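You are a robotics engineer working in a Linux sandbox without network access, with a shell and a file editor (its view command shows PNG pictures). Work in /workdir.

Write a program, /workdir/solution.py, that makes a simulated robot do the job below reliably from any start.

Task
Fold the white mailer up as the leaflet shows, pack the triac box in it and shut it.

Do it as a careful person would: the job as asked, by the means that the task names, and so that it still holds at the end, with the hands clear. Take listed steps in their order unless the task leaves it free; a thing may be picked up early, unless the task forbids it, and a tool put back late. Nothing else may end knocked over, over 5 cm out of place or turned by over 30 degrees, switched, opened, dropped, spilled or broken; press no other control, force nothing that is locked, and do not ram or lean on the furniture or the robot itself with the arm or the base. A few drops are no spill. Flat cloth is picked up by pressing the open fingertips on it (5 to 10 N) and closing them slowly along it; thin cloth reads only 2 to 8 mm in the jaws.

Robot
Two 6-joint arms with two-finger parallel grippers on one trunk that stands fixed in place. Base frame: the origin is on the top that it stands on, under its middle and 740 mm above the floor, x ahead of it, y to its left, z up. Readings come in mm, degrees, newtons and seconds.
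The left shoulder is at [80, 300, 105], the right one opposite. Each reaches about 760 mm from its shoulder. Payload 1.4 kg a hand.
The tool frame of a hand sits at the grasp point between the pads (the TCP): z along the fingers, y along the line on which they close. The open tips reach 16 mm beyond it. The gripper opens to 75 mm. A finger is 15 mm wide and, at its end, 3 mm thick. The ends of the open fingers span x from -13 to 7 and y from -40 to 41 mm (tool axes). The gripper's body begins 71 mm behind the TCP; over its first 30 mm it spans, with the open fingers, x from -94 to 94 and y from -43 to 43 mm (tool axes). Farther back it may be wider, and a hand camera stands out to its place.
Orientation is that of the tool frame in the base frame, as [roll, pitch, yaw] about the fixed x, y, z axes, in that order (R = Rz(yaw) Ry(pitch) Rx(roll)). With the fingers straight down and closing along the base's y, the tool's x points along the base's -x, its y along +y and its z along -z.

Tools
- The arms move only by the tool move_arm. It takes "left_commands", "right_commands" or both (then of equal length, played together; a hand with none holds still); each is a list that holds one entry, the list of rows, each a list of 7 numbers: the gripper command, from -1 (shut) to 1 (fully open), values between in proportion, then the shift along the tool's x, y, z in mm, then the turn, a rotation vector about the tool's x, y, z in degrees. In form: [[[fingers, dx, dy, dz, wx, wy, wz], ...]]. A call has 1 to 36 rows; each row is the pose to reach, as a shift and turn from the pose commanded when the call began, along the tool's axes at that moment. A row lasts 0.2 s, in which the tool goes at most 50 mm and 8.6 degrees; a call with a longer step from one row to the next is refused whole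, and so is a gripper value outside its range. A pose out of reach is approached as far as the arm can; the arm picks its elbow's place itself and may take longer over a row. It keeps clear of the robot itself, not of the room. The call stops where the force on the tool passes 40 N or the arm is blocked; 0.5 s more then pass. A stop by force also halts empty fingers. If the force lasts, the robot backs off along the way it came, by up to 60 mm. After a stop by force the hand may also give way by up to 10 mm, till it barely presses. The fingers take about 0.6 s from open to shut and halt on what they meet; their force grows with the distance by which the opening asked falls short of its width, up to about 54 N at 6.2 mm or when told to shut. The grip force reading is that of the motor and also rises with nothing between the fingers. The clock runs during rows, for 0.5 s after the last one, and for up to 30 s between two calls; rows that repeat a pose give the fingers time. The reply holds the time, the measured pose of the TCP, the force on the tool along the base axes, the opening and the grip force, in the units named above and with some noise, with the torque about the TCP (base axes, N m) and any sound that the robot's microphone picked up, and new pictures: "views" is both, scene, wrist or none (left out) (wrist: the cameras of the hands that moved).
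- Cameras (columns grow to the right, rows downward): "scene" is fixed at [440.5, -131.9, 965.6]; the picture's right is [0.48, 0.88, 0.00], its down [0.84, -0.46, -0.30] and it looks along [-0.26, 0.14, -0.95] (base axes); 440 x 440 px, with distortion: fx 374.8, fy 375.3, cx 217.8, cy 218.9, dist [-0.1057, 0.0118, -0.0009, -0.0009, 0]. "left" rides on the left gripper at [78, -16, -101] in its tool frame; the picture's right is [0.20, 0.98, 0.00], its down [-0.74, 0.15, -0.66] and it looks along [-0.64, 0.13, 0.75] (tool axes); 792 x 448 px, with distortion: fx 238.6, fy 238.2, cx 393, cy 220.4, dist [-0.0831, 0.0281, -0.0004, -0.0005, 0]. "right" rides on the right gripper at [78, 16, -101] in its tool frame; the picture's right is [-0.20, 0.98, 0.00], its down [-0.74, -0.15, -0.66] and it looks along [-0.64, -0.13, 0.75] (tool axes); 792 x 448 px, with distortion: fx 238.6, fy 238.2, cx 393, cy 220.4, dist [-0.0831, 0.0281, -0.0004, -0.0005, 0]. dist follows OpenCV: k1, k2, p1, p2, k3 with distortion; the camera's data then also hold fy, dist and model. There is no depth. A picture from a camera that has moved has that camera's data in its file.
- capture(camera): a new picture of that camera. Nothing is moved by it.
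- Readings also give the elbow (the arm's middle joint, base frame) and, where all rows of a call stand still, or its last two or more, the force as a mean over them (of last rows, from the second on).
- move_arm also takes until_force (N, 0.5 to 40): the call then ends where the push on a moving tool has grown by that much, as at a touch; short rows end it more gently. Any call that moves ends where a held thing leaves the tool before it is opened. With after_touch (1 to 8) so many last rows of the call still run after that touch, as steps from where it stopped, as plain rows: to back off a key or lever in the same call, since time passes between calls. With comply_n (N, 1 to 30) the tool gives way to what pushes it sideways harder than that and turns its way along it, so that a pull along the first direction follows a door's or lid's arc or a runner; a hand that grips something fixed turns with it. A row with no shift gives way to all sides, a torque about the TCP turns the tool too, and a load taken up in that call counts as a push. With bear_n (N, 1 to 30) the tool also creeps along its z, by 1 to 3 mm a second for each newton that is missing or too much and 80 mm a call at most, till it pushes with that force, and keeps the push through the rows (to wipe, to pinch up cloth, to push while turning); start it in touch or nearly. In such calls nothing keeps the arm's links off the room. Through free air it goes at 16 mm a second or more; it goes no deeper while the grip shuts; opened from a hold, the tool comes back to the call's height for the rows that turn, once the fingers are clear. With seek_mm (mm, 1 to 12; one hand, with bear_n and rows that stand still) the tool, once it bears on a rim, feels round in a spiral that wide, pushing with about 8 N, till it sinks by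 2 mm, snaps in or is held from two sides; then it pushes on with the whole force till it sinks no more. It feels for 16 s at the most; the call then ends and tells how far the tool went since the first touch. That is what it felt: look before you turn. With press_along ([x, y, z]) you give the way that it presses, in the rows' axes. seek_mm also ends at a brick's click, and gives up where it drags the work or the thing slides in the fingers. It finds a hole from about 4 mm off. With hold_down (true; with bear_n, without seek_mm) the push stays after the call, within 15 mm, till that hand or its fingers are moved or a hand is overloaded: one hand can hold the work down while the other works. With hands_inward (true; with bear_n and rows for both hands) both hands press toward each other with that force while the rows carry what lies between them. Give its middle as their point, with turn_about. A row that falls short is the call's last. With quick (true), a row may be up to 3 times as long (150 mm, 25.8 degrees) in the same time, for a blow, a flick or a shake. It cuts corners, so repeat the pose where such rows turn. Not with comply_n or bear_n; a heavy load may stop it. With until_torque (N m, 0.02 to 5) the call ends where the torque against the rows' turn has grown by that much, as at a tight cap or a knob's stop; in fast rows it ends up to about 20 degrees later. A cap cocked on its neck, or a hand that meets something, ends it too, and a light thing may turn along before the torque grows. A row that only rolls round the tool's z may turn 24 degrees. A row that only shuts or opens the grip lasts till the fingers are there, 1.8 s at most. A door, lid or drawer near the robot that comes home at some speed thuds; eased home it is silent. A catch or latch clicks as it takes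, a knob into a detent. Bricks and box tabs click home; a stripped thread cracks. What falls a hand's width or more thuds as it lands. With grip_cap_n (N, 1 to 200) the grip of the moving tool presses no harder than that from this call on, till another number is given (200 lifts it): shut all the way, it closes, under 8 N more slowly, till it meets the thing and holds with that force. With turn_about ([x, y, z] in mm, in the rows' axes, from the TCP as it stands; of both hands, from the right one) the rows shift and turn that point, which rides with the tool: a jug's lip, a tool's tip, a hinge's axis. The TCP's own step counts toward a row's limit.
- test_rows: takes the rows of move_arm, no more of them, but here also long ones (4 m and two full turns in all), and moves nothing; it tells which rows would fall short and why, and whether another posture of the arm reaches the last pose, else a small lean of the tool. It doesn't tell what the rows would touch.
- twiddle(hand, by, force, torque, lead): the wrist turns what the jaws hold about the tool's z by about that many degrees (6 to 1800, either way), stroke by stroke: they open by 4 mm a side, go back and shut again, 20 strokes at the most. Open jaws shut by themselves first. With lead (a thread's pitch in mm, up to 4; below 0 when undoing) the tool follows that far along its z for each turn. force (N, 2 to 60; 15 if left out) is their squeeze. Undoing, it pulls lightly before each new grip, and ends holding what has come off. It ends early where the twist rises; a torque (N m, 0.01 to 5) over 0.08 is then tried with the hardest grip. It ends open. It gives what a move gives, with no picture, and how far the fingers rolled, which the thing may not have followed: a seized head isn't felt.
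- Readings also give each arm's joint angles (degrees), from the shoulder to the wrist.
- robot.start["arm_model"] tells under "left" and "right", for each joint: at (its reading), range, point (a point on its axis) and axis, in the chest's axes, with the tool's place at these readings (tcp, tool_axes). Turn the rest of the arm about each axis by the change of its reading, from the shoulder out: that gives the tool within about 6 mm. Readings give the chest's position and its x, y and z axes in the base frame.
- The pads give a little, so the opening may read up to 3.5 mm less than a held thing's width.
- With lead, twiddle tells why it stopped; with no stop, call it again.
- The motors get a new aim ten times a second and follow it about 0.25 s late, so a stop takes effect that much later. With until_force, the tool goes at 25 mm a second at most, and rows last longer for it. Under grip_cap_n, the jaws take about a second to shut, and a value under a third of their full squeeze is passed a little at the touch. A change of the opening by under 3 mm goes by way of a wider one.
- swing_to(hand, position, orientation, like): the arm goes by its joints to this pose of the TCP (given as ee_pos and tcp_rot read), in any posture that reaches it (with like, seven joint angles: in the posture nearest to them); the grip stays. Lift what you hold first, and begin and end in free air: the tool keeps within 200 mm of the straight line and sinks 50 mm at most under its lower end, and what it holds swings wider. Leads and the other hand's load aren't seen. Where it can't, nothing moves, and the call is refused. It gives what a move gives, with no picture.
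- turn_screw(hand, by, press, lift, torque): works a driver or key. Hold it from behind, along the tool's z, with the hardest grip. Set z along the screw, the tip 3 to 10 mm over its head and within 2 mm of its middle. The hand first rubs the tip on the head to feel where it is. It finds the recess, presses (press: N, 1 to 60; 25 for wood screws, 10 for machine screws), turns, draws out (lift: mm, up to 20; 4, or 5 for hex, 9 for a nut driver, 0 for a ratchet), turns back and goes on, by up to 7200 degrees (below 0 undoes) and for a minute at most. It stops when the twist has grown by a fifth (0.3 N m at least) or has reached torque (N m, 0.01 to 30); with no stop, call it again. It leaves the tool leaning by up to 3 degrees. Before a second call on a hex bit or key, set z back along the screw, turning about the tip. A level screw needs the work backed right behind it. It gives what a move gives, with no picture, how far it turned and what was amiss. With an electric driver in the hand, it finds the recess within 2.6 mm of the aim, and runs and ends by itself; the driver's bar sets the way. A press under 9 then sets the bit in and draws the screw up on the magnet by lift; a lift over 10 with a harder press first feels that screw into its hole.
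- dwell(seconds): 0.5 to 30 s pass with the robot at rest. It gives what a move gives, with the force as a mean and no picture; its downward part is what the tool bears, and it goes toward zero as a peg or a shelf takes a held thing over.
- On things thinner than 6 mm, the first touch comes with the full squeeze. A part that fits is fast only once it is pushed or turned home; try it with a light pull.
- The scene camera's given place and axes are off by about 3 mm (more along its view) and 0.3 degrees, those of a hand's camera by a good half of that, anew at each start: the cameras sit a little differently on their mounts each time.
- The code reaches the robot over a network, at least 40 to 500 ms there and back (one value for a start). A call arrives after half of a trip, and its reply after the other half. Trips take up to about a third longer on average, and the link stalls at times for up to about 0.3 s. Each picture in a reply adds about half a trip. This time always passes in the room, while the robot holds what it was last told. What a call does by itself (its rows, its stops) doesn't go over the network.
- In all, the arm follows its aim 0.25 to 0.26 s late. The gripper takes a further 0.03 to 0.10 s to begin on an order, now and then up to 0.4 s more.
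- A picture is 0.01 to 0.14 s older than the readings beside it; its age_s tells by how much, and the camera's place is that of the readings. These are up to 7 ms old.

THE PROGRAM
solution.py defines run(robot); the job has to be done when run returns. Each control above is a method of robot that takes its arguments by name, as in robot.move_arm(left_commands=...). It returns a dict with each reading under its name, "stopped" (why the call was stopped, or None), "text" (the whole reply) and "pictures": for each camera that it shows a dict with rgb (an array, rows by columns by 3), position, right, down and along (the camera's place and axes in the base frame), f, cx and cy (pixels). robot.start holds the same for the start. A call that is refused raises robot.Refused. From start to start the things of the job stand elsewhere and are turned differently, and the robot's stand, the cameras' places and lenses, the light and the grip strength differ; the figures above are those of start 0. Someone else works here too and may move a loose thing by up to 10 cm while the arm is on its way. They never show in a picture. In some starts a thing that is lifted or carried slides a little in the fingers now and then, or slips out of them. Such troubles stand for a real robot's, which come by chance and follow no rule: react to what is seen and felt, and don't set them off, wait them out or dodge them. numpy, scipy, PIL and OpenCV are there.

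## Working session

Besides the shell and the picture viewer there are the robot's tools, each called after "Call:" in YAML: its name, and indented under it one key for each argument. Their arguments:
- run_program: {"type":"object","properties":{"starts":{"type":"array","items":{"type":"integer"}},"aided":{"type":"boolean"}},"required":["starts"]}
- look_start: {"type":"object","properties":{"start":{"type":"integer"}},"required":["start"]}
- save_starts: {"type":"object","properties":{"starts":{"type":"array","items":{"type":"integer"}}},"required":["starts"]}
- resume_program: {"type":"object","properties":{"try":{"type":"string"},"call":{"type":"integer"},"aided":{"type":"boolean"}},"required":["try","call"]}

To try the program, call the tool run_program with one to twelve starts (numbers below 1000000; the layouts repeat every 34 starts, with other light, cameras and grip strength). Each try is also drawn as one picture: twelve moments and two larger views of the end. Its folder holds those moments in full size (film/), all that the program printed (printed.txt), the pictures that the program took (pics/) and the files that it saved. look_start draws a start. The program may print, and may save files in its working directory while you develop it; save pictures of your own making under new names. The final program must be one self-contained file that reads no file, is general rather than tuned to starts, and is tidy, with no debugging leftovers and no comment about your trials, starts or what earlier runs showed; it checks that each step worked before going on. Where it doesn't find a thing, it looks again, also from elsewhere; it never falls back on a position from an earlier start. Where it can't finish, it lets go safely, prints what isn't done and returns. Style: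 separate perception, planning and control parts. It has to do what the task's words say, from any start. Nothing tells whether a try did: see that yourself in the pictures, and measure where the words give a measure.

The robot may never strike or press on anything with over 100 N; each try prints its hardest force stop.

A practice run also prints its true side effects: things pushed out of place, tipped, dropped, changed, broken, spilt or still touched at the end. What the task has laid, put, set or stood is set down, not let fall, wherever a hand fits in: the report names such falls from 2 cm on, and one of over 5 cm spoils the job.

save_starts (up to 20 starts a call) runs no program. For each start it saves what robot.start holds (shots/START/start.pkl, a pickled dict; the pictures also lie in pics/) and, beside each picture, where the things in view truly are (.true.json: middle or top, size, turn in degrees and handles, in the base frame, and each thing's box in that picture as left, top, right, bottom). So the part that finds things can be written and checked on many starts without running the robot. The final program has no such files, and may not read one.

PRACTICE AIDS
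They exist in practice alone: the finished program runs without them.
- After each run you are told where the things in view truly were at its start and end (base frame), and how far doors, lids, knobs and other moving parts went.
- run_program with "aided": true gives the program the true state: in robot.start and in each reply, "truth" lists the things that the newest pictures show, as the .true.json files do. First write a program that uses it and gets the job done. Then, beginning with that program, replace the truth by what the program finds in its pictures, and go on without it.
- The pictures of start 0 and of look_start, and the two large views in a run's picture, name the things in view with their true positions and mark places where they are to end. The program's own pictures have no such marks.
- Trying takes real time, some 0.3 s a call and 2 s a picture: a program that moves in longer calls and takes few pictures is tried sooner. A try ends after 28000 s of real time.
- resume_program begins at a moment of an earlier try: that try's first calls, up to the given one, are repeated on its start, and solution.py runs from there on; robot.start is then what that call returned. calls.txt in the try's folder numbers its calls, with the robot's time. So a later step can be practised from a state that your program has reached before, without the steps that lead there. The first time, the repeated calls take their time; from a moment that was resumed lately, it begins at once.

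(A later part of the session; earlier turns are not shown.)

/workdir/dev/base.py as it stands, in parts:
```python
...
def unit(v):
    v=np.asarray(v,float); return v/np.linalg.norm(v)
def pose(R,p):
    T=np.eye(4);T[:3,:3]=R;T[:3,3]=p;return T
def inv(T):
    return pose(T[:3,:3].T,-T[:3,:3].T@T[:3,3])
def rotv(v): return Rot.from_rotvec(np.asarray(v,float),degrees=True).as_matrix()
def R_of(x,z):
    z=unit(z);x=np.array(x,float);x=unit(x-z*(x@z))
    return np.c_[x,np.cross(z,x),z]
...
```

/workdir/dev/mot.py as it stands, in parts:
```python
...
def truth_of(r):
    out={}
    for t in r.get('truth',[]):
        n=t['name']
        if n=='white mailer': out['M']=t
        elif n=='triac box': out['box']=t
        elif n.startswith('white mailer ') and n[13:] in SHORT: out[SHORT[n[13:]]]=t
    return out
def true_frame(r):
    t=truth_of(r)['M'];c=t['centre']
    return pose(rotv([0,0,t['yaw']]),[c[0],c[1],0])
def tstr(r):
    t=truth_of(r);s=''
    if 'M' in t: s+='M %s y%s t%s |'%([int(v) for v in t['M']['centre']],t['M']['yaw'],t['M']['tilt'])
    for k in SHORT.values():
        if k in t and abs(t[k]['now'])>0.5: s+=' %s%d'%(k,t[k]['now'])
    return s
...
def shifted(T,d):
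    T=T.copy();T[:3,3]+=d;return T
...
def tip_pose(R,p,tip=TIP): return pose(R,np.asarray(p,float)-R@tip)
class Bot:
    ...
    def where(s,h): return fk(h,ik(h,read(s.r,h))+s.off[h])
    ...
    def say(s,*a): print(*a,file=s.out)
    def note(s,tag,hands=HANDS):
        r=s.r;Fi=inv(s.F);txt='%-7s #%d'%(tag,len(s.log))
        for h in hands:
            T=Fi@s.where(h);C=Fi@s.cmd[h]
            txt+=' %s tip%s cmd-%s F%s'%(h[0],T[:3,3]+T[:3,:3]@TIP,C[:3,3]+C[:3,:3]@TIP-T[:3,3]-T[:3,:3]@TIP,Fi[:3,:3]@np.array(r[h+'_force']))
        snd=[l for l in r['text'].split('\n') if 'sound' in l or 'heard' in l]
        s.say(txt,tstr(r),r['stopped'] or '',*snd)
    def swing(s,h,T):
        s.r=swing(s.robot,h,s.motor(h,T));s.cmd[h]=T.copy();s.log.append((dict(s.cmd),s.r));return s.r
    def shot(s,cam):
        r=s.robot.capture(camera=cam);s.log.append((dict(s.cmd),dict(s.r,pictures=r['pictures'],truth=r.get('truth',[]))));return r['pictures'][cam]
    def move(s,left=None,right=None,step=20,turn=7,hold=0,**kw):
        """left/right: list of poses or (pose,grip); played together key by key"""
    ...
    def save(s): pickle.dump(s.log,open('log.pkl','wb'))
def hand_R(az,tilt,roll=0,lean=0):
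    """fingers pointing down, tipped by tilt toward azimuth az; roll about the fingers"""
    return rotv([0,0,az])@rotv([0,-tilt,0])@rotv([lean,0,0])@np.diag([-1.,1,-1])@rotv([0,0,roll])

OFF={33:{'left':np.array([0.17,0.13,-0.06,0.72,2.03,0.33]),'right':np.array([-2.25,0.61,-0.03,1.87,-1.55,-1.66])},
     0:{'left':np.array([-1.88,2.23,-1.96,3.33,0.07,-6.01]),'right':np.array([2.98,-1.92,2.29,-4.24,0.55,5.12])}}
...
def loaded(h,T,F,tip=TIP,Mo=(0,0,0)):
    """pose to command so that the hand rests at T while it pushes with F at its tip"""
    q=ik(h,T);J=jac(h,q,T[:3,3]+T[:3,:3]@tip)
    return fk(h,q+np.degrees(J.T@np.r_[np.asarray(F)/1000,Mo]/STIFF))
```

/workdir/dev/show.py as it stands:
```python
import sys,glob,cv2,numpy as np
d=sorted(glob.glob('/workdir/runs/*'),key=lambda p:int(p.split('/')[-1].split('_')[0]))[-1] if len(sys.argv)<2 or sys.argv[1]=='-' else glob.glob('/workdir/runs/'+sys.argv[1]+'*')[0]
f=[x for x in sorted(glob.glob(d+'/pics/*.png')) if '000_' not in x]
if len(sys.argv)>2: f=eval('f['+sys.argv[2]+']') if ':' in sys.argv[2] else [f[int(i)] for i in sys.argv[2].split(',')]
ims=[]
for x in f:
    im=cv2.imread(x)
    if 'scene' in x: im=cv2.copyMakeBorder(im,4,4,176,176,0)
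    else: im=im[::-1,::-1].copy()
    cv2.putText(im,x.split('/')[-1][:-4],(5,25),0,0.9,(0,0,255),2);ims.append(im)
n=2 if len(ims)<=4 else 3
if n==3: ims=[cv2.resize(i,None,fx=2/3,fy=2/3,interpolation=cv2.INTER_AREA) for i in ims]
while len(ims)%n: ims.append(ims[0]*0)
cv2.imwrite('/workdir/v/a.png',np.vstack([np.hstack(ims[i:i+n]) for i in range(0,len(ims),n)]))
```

```bash
cd /workdir; cat > solution.py <<'E'
import sys; sys.path.insert(0,'/workdir/dev')
from mot import *
def run(robot):
    b=Bot(robot,off=OFF[33]);M=true_frame(robot.start);M[:3,:3]=rotv([0,0,88.6]);b.F=M
    def P(R,p): return M@tip_pose(R,p)
    def PF(h,R,p,F): return loaded(h,P(R,p),M[:3,:3]@F)
    b.move(left=(None,1),right=(None,-1),hold=2)
    Rh=hand_R(180,20)
    def hold(x,y,f=20): b.move(left=[P(Rh,[x,y,9])]+[PF('left',Rh,[x,y,6],[0,0,-f])],hold=2,step=12)
    def unhold(x,y): b.move(left=[P(Rh,[x,y,9]),P(Rh,[x,y,25])])
    b.swing('left',P(Rh,[20,10,30]));hold(20,10);b.note('hold',['left'])
    R=hand_R(0,35);tip=np.array([6,0,16.])
    def PS(p,F=(0,0,0)): return loaded('right',M@tip_pose(R,p,tip),M[:3,:3]@F,tip)
    b.swing('right',PS([-200,25,40]))
    b.move(right=[PS([-200,25,6])],hold=1)
    for z in (2,0,-2,-4): b.move(right=PS([-200,25,z]),hold=1);b.note('z%d'%z,['right'])
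    b.shot('right')
    b.move(right=[PS([-200,25,0]),PS([-188,25,0],[5,0,0])],hold=1,step=6);b.note('in',['right'])
    for a in (3,6,10,15,20,30):
        c,s=np.cos(np.radians(a)),np.sin(np.radians(a))
        b.move(right=PS([-88-101*c,25,101*s],[4*c+2*s,0,-4*s+2*c]),hold=1,step=6);b.note('p%d'%a,['right'])
    b.shot('right')
    b.move(right=PS([-215,25,50]),hold=1);b.note('free',['right'])
    b.move(right=PS([-220,-50,100]))
    unhold(20,10)
    Rh=hand_R(180,0)
    y=30
    for f,t in ((8,0),(8,4),(8,7),(15,10)):
        c=np.array(truth_of(b.r)['M']['centre']+[1]);c=inv(M)@c
        x,y=c[0],c[1]+30
        b.move(left=[P(Rh,[x,y,25]),P(Rh,[x,y,6]),PF('left',Rh,[x,y,3],[0,0,-f])],hold=1);b.note('press',['left'])
        for d in (10,20,30):
            b.move(left=PF('left',Rh,[x,y+d,3],[0,t,-f]),hold=1,step=6,views='wrist' if d==30 else 'none');b.note('drag',['left'])
        T=b.where('left');b.move(left=[T,shifted(T,[0,0,20])],views='wrist');b.note('up',['left'])
    b.save()
E
python3 dev/dry.py 33
```

```text
(no output)
```

Call:
run_program:
  starts: [33]
  aided: true

```text
start 33: the program ran to its end; ended at 67 s after 41 calls; force stops 1, the hardest at 40 N; side effects: none; picture: runs/013_start33/film.png
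truly, at the start (base frame, mm): white mailer middle [252.0, -7.0, 2.0], turned 89.0 degrees; triac box middle [228.0, 252.0, 14.0], turned -118.0 degrees; white mailer inside top [248.0, -7.0, 3.0], turned 89.0 degrees; white mailer right inner wall middle [256.0, 159.0, 2.0], turned to 0.0 degrees (shut 90.0, open 0.0); white mailer left inner wall middle [248.0, -174.0, 2.0], turned to 0.0 degrees (shut 90.0, open 0.0); white mailer left front ear middle [324.0, -116.0, 2.0], turned to -0.0 degrees (shut 90.0, open 0.0); white mailer right front ear middle [329.0, 98.0, 2.0], turned to -0.0 degrees (shut 90.0, open 0.0); white mailer left wall top middle [249.0, -147.0, 2.0], turned to -0.0 degrees (shut 90.0, open 0.0); white mailer right wall top middle [256.0, 132.0, 2.0], turned to 0.0 degrees (shut 90.0, open 0.0); white mailer left outer wall middle [249.0, -120.0, 2.0], turned to -0.0 degrees (shut 90.0, open 0.0); white mailer right outer wall middle [255.0, 105.0, 2.0], turned to -0.0 degrees (shut 90.0, open 0.0); white mailer left back ear middle [175.0, -112.0, 2.0], turned to 0.0 degrees (shut 90.0, open 0.0); white mailer right back ear middle [181.0, 102.0, 2.0], turned to 0.0 degrees (shut 90.0, open 0.0); white mailer front wall middle [327.0, -9.0, 2.0], turned to 0.0 degrees (shut 90.0, open 0.0); white mailer right lid wing middle [104.0, 91.0, 2.0], turned to 0.0 degrees (shut 90.0, open 0.0); white mailer left lid wing middle [99.0, -98.0, 2.0], turned to 0.0 degrees (shut 90.0, open 0.0)
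truly, at the end (base frame, mm): white mailer middle [230.0, -9.0, 2.0], turned 88.0 degrees; triac box middle [228.0, 252.0, 14.0], turned -118.0 degrees; white mailer inside top [226.0, -9.0, 3.0], turned 88.0 degrees; white mailer back wall middle [154.0, -6.0, 2.0], turned to -0.0 degrees (shut 90.0, open 0.0); white mailer lid middle [81.0, -3.0, 2.0], turned to 0.1 degrees (shut 90.0, open 0.0); white mailer left back ear middle [152.0, -113.0, 2.0], turned to 0.6 degrees (shut 90.0, open 0.0); white mailer right back ear middle [160.0, 101.0, 2.0], turned to 0.5 degrees (shut 90.0, open 0.0); white mailer left outer wall middle [226.0, -121.0, 2.0], turned to 0.2 degrees (shut 90.0, open 0.0); white mailer front wall middle [305.0, -12.0, 2.0], turned to 0.2 degrees (shut 90.0, open 0.0); white mailer right outer wall middle [234.0, 103.0, 2.0], turned to 0.4 degrees (shut 90.0, open 0.0); white mailer left lid wing middle [76.0, -97.0, 2.0], turned to 0.3 degrees (shut 90.0, open 0.0); white mailer right lid wing middle [83.0, 91.0, 2.0], turned to 0.4 degrees (shut 90.0, open 0.0); white mailer left inner wall middle [224.0, -175.0, 2.0], turned to 0.0 degrees (shut 90.0, open 0.0); white mailer left wall top middle [225.0, -149.0, 2.0], turned to -0.0 degrees (shut 90.0, open 0.0); white mailer right wall top middle [236.0, 131.0, 2.0], turned to -0.0 degrees (shut 90.0, open 0.0); white mailer left front ear middle [300.0, -119.0, 2.0], turned to 0.1 degrees (shut 90.0, open 0.0)
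truly, parts that move: white mailer right inner wall turns from 90 (shut) to 0 (open) degrees: 0 at the start, 0 to 0 on the way, -0 at the end; white mailer left inner wall turns from 90 (shut) to 0 (open) degrees: 0 at the start, 0 to 0 on the way, 0 at the end; white mailer left front ear turns from 90 (shut) to 0 (open) degrees: -0 at the start, -0 to 0.1 on the way, 0.1 at the end; white mailer right front ear turns from 90 (shut) to 0 (open) degrees: -0 at the start, -0 to -0 on the way, 0 at the end; white mailer left wall top turns from 90 (shut) to 0 (open) degrees: -0 at the start, -0 to -0 on the way, -0 at the end; white mailer right wall top turns from 90 (shut) to 0 (open) degrees: 0 at the start, 0 to 0 on the way, -0 at the end; white mailer left outer wall turns from 90 (shut) to 0 (open) degrees: -0 at the start, -0 to 0.2 on the way, 0.2 at the end; white mailer right outer wall turns from 90 (shut) to 0 (open) degrees: -0 at the start, -0 to 0.4 on the way, 0.4 at the end
```

```bash
cd /workdir; ./o
```

```text
00:01:05
hold    #3 l tip[25.1 14.   4.3] cmd-[ 41.6  24.5 -38.2] F[ 2.   1.4 20. ] M [252, -7, 2] y89.0 t0 | 
z2      #6 r tip[-194.7   24.8    8.1] cmd-[-0.4  0.2 -2.6] F[ 0.9 -0.2  1.2] M [252, -7, 2] y89.0 t0 | 
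z0      #7 r tip[-195.1   24.8    6.1] cmd-[ 0.   0.2 -2.7] F[-0.5 -0.2 -0.8] M [252, -7, 2] y89.0 t0 | 
z-2     #8 r tip[-195.2   24.8    4.5] cmd-[ 0.1  0.2 -3. ] F[-1.2  0.8  3.7] M [252, -7, 2] y89.0 t0 | 
z-4     #9 r tip[-195.    25.     4.4] cmd-[-0.1 -0.  -5. ] F[-1.7  1.7  5.3] M [252, -7, 2] y89.0 t0 | 
in      #11 r tip[-187.    23.5    5.8] cmd-[22.  -2.3  6.9] F[-6.3  1.4  4.4] M [252, -7, 2] y89.0 t0 | 
p3      #12 r tip[-171.9   23.5   15.2] cmd-[ 5.5 -4.2  4.3] F[ 0.2  1.7 -0.9] M [252, -7, 2] y89.0 t0 | 
p6      #13 r tip[-169.1   20.    21.6] cmd-[ 3.1 -0.4  3. ] F[-0.6  0.6 -0.6] M [252, -7, 2] y89.0 t0 | 
p10     #14 r tip[-167.3   20.2   28.9] cmd-[ 2.2 -0.2  2.3] F[ 0.2 -0.1 -0.8] M [252, -7, 2] y89.0 t0 | 
p15     #15 r tip[-164.5   21.4   37.3] cmd-[ 1.2 -0.9  2. ] F[ 0.2 -0.4 -0.3] M [252, -7, 2] y89.0 t0 | 
p20     #16 r tip[-162.5   21.1   44. ] cmd-[ 1.5 -0.1  3.2] F[-0.6 -0.  -0.5] M [252, -7, 2] y89.0 t0 | 
p30     #17 r tip[-154.2   21.4   60.2] cmd-[-0.2  0.5  1.7] F[ 0.8 -0.7 -0.3] M [252, -7, 2] y89.0 t0 | 
free    #19 r tip[-208.8   23.8   53.5] cmd-[-1.3  1.2 -0.1] F[2.  0.  0.4] M [252, -7, 2] y89.0 t0 | 
press   #22 l tip[-0.4 30.9  4.9] cmd-[  1.3   2.7 -18. ] F[-0.6 -0.5 11.2] M [252, -7, 2] y89.0 t0 | 
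drag    #23 l tip[-0.6 32.1  5.7] cmd-[  1.4  11.3 -18.5] F[-1.5 -3.4  9.4] M [252, -7, 2] y89.0 t0 | 
drag    #24 l tip[-1.3 32.7  7.1] cmd-[  2.1  20.5 -19.6] F[-0.8 -4.7 10.3] M [252, -7, 2] y89.0 t0 | 
drag    #25 l tip[-1.4 33.7  8.6] cmd-[  2.3  29.2 -20.8] F[ 0.4 -7.1  9.4] M [252, -7, 2] y89.0 t0 | 
up      #26 l tip[ 1.3 31.7 26.2] cmd-[-2.7  2.   2.4] F[-2.5 -1.3 -0.9] M [252, -7, 2] y89.0 t0 | 
press   #27 l tip[-2.  30.4  4.7] cmd-[  2.9   3.1 -17.8] F[-2.9 -0.7 12. ] M [252, -7, 2] y89.0 t0 | 
drag    #28 l tip[-2.2 35.1  5.1] cmd-[  8.3  30.2 -18.2] F[ 1.1 -6.   7.8] M [252, -7, 2] y89.0 t0 | 
drag    #29 l tip[-3.1 43.7  5.6] cmd-[  9.1  31.1 -18.3] F[-0.6 -6.1  8.5] M [249, -7, 2] y89.0 t0 | 
drag    #30 l tip[-3.7 52.8  6.2] cmd-[  9.5  31.4 -18.6] F[-0.6 -5.4  7.4] M [245, -8, 2] y89.0 t0 | 
up      #31 l tip[-1.4 50.  21.8] cmd-[-2.3  2.9  4.4] F[ 0.1  1.2 -0.5] M [245, -8, 2] y89.0 t0 | 
press   #32 l tip[-3.5 37.5  5.2] cmd-[  3.2   2.9 -18.1] F[-1.6 -0.8 12. ] M [245, -8, 2] y89.0 t0 | 
drag    #33 l tip[-4.1 50.3  5.4] cmd-[ 13.   37.7 -17.4] F[-1.3 -8.2 10.4] M [243, -8, 2] y89.0 t0 | 
drag    #34 l tip[-4.9 59.8  5.4] cmd-[ 13.5  37.4 -17.1] F[-2.1 -5.9  9.4] M [240, -8, 2] y88.0 t0 | 
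drag    #35 l tip[-5.2 68.1  5.6] cmd-[ 13.5  38.4 -17. ] F[-1.7 -6.1  8. ] M [238, -8, 2] y88.0 t0 | 
up      #36 l tip[-4.3 68.5 21. ] cmd-[-0.9 -0.4  4.6] F[ 0.  -0.6 -2.2] M [238, -8, 2] y88.0 t0 | 
press   #37 l tip[-2.1 47.1  6.4] cmd-[0. 0. 0.] F[-0.6  0.5 -0.1] M [238, -8, 2] y88.0 t0 | stopped in row 5 (left hand): the force on the tool passed its limit at 40 N (the readings are from after the stop); the commanded pose is now the measured one
drag    #38 l tip[-2.9 54.   4.6] cmd-[ 17.2  59.2 -27.1] F[ -1.7 -10.5  16.9] M [238, -8, 2] y88.0 t0 | 
drag    #39 l tip[-4.1 62.4  4.8] cmd-[ 17.8  59.5 -26.9] F[ -0.  -11.5  16.2] M [234, -8, 2] y88.0 t0 | 
drag    #40 l tip[-5.4 73.2  4.8] cmd-[ 18.7  57.5 -26.4] F[ -0.3 -11.   17. ] M [230, -9, 2] y88.0 t0 | lbe0 
up      #41 l tip[-2.3 69.6 21.6] cmd-[-3.1  3.6  3.2] F[-1.2 -0.7 -0.1] M [230, -9, 2] y88.0 t0 | lbe0 
```

```bash
cd /workdir; python3 dev/show.py - 0,1,4,5; cat dev/portrait.py; ls runs/007_start0/pics runs/006_start0/pics | grep png | tr '\n' ' '
```

```text
import sys,glob,pickle; sys.path.insert(0,'/workdir/dev')
from base import *
d=sorted(glob.glob('/workdir/runs/*'))[-1]
log=pickle.load(open(d+'/log.pkl','rb'))
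ims=[]
for r0,r in log:
    c=r['pictures']['left'];T=read(r0,'right')
    Rc=np.c_[c['right'],c['down'],c['along']];K=np.array([[c['f'],0,c['cx']],[0,c['fy'],c['cy']],[0,0,1]])
    tgt=T[:3,3]-45*T[:3,2]-25*T[:3,0]
    z=unit(tgt-c['position']);y=unit(T[:3,2]-z*(z@T[:3,2]));V=np.c_[np.cross(y,z),y,z]
    dist=np.linalg.norm(tgt-c['position']);f=dist*2
    Kn=np.array([[f,0,180],[0,f,220],[0,0,1]])
    m1,m2=cv2.initUndistortRectifyMap(K,np.array(c['dist']),V.T@Rc,Kn,(360,400),cv2.CV_32F)
    im=cv2.remap(c['rgb'][:,:,::-1].copy(),m1,m2,cv2.INTER_CUBIC)
    im=(255*(im/255.)**0.5).astype('uint8')
    cv2.putText(im,str((T[:3,:3].T@z).round(2))+' %d'%dist,(5,390),0,0.5,(0,0,255),1)
    ims.append(im)
while len(ims)%5: ims.append(ims[0]*0)
cv2.imwrite('/workdir/v/a.png',np.vstack([np.hstack(ims[i:i+5]) for i in range(0,len(ims),5)]))
000_left.png 000_right.png 000_scene.png 007_left.png 010_left.png 014_left.png 018_left.png 023_left.png 026_left.png 030_left.png 034_left.png 000_left.png 000_right.png 000_scene.png 003_right.png 029_left.png 038_left.png 049_left.png 050_right.png 
```

View /workdir/v/a.png

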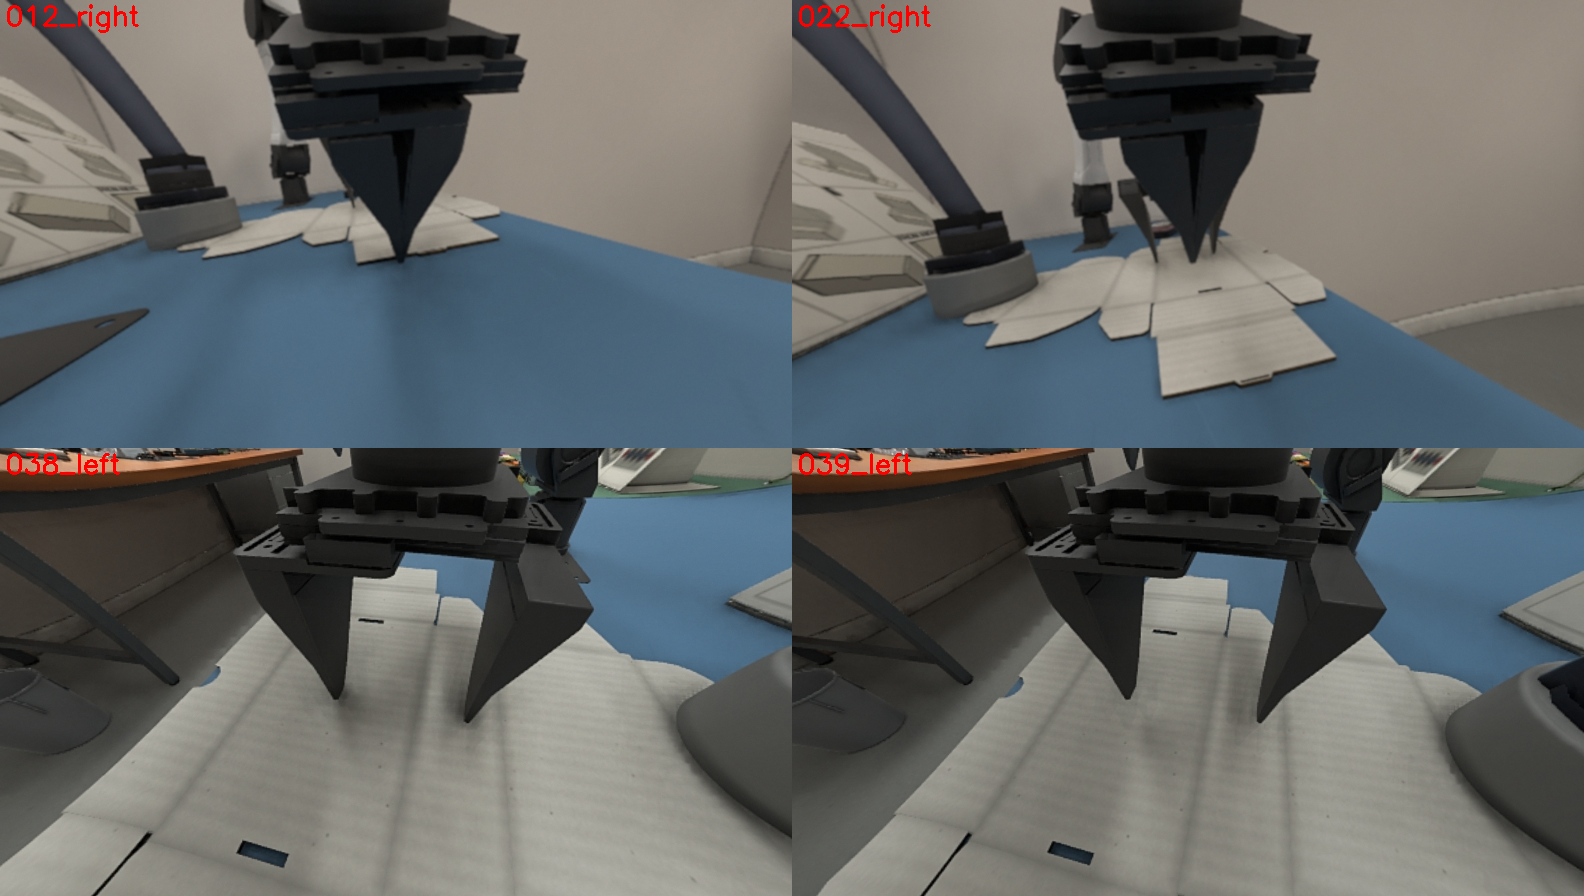

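```bash
cd /workdir; cat > solution.py <<'E'
import sys; sys.path.insert(0,'/workdir/dev')
from mot import *
def run(robot):
    b=Bot(robot,off=OFF[33]);M=true_frame(robot.start);M[:3,:3]=rotv([0,0,88.6]);b.F=M
    b.move(left=(shifted(b.cmd['left'],[0,0,20]),1),right=(None,1),hold=2)
    R=R_of([0,1,0],[0,0,-1]); R=rotv([0,7,0])@R   # tool y = +X, +y finger lower
    tip=np.array([0,38.7,16.])
    def PS(M,p,F=(0,0,0)): return loaded('right',M@tip_pose(R,p,tip),np.array(F,float),tip)
    def note(tag):
        T=b.where('right');b.say(tag,T[:3,3]+T[:3,:3]@tip,np.array(b.r['right_force']),tstr(b.r),b.r['stopped'] or '')
    S=np.array([-81.75,0,0])
    b.swing('right',PS(M,S+[0,0,40]))
    b.move(right=PS(M,S+[4,0,8]),hold=1,views='wrist');note('over')
    b.move(right=PS(M,S+[4,0,3],[0,0,-3]),hold=1);note('press')
    for d in (0,-4,-8):
        b.move(right=PS(M,S+[d,0,2],M[:3,:3]@[-2.5,0,-3]),hold=1,views='wrist');note('slide')
    def Mat(u): return pose(rotv([0,0,88.6+176*u]),[252-30*min(1,3*u),-7-25*np.sin(np.pi*min(u,1))**.5 if 0<=u<=1 else -7,0])
    def at(u):
        v=(Mat(u+.005)-Mat(max(u-.005,0)))@np.r_[S,1]
        return PS(Mat(u),S+[0,0,1],2*unit(v[:3])+[0,0,-2])
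    U=np.linspace(0,1,33)
    for k in range(8):
        b.move(right=[at(u) for u in U[1+4*k:5+4*k]],step=8,turn=3,views='wrist');note('turn %d'%(88.6+176*U[4+4*k]))
    T=b.where('right');b.move(right=[T,shifted(T,[0,0,30])],views='both');note('up')
    b.save()
E
python3 dev/dry.py 33
```

```text
(no output)
```

Call:
run_program:
  starts: [33]
  aided: true

```text
start 33: the program ran to its end; ended at 33 s after 16 calls; force stops 0; side effects: mailer is still touched; mailer left inner is still touched; picture: runs/014_start33/film.png
truly, at the start (base frame, mm): white mailer middle [252.0, -7.0, 2.0], turned 89.0 degrees; triac box middle [228.0, 252.0, 14.0], turned -118.0 degrees; white mailer inside top [248.0, -7.0, 3.0], turned 89.0 degrees; white mailer right inner wall middle [256.0, 159.0, 2.0], turned to 0.0 degrees (shut 90.0, open 0.0); white mailer left inner wall middle [248.0, -174.0, 2.0], turned to 0.0 degrees (shut 90.0, open 0.0); white mailer left front ear middle [324.0, -116.0, 2.0], turned to -0.0 degrees (shut 90.0, open 0.0); white mailer right front ear middle [329.0, 98.0, 2.0], turned to -0.0 degrees (shut 90.0, open 0.0); white mailer left wall top middle [249.0, -147.0, 2.0], turned to -0.0 degrees (shut 90.0, open 0.0); white mailer right wall top middle [256.0, 132.0, 2.0], turned to 0.0 degrees (shut 90.0, open 0.0); white mailer left outer wall middle [249.0, -120.0, 2.0], turned to -0.0 degrees (shut 90.0, open 0.0); white mailer right outer wall middle [255.0, 105.0, 2.0], turned to -0.0 degrees (shut 90.0, open 0.0); white mailer left back ear middle [175.0, -112.0, 2.0], turned to 0.0 degrees (shut 90.0, open 0.0); white mailer right back ear middle [181.0, 102.0, 2.0], turned to 0.0 degrees (shut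 90.0, open 0.0); white mailer front wall middle [327.0, -9.0, 2.0], turned to 0.0 degrees (shut 90.0, open 0.0); white mailer right lid wing middle [104.0, 91.0, 2.0], turned to 0.0 degrees (shut 90.0, open 0.0); white mailer left lid wing middle [99.0, -98.0, 2.0], turned to 0.0 degrees (shut 90.0, open 0.0)
truly, at the end (base frame, mm): white mailer middle [210.0, -10.0, 18.0], turned -105.0 degrees; triac box middle [228.0, 252.0, 14.0], turned -118.0 degrees; white mailer inside top [214.0, -12.0, 19.0], turned -105.0 degrees; white mailer left outer wall middle [240.0, 98.0, 26.0], turned to -0.7 degrees (shut 90.0, open 0.0); white mailer left wall top middle [247.0, 124.0, 28.0], turned to -0.0 degrees (shut 90.0, open 0.0); white mailer left inner wall middle [254.0, 150.0, 30.0], turned to -0.0 degrees (shut 90.0, open 0.0); white mailer left front ear middle [167.0, 112.0, 30.0], turned to 0.1 degrees (shut 90.0, open 0.0); white mailer left back ear middle [310.0, 73.0, 23.0], turned to 0.0 degrees (shut 90.0, open 0.0); white mailer front wall middle [138.0, 9.0, 21.0], turned to 0.1 degrees (shut 90.0, open 0.0); white mailer back wall middle [283.0, -30.0, 15.0], turned to 0.0 degrees (shut 90.0, open 0.0); white mailer left lid wing middle [380.0, 41.0, 19.0], turned to 0.1 degrees (shut 90.0, open 0.0); white mailer lid middle [354.0, -49.0, 11.0], turned to -0.1 degrees (shut 90.0, open 0.0); white mailer right outer wall middle [181.0, -119.0, 9.0], turned to 0.1 degrees (shut 90.0, open 0.0); white mailer right front ear middle [111.0, -94.0, 13.0], turned to 0.0 degrees (shut 90.0, open 0.0); white mailer right back ear middle [254.0, -133.0, 7.0], turned to 0.0 degrees (shut 90.0, open 0.0); white mailer tuck flap middle [422.0, -68.0, 8.0], turned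 to -0.0 degrees (shut 90.0, open 0.0)
truly, parts that move: white mailer right inner wall turns from 90 (shut) to 0 (open) degrees: 0 at the start, 0 to 0 on the way, -0 at the end; white mailer left inner wall turns from 90 (shut) to 0 (open) degrees: 0 at the start, 0 to 0 on the way, -0 at the end; white mailer left front ear turns from 90 (shut) to 0 (open) degrees: -0 at the start, -0 to 0.1 on the way, 0.1 at the end; white mailer right front ear turns from 90 (shut) to 0 (open) degrees: -0 at the start, -0 to -0 on the way, 0 at the end; white mailer left wall top turns from 90 (shut) to 0 (open) degrees: -0 at the start, -0 to -0 on the way, -0 at the end; white mailer right wall top turns from 90 (shut) to 0 (open) degrees: 0 at the start, 0 to 0 on the way, -0 at the end; white mailer left outer wall turns from 90 (shut) to 0 (open) degrees: -0 at the start, -0.7 to -0 on the way, -0.7 at the end; white mailer right outer wall turns from 90 (shut) to 0 (open) degrees: -0 at the start, -0 to 0.1 on the way, 0.1 at the end
```

```bash
cd /workdir; ./o; python3 dev/show.py - 0,3,5,8,11,13
```

```text
00:07:11
over [251.5 -82.8   9.2] [-0.2  0.2  1.3] M [252, -7, 2] y89.0 t0 | 
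press [251.1 -85.1   2.8] [-0.4  0.7  3.1] M [252, -7, 2] y89.0 t0 | 
slide [249.9 -90.    2.9] [1.7 1.2 1.2] M [252, -8, 2] y89.0 t0 | 
slide [250.3 -93.3   2.8] [0.  1.3 2. ] M [252, -8, 2] y88.0 t0 | 
slide [ 248.5 -100.3    0.3] [0.2 2.3 3. ] M [252, -12, 2] y88.0 t0 | 
turn 110 [280.  -95.5  -0.1] [-0.6 -1.6 -0.6] M [262, -10, 2] y101.0 t0 | 
turn 132 [295.  -78.5   0.1] [-0.6 -0.8  0.9] M [250, -6, 2] y121.0 t0 | 
turn 154 [303.4 -56.3   0.5] [-3.6 -3.2 -0.3] M [235, -6, 2] y143.0 t0 | 
turn 176 [306.1 -28.9   0.9] [-1.8 -3.   0.5] M [225, -8, 2] y165.0 t0 | 
turn 198 [297.9   1.2   1.7] [-1.5 -2.6  2.9] M [215, -11, 2] y-173.0 t0 | 
turn 220 [281.1  27.3   2.2] [-0.7 -1.9  1.7] M [208, -15, 2] y-152.0 t0 | 
turn 242 [260.4  49.8   3.1] [ 1.5 -0.3  2.9] M [209, -18, 2] y-130.0 t0 | 
turn 264 [232.   73.4   3.1] [ 0.4 -3.7 -0.1] M [211, -10, 2] y-107.0 t0 | 
up [231.9  71.9  27.5] [-0.1  0.  -0.9] M [210, -10, 18] y-105.0 t5 | lo0 
```

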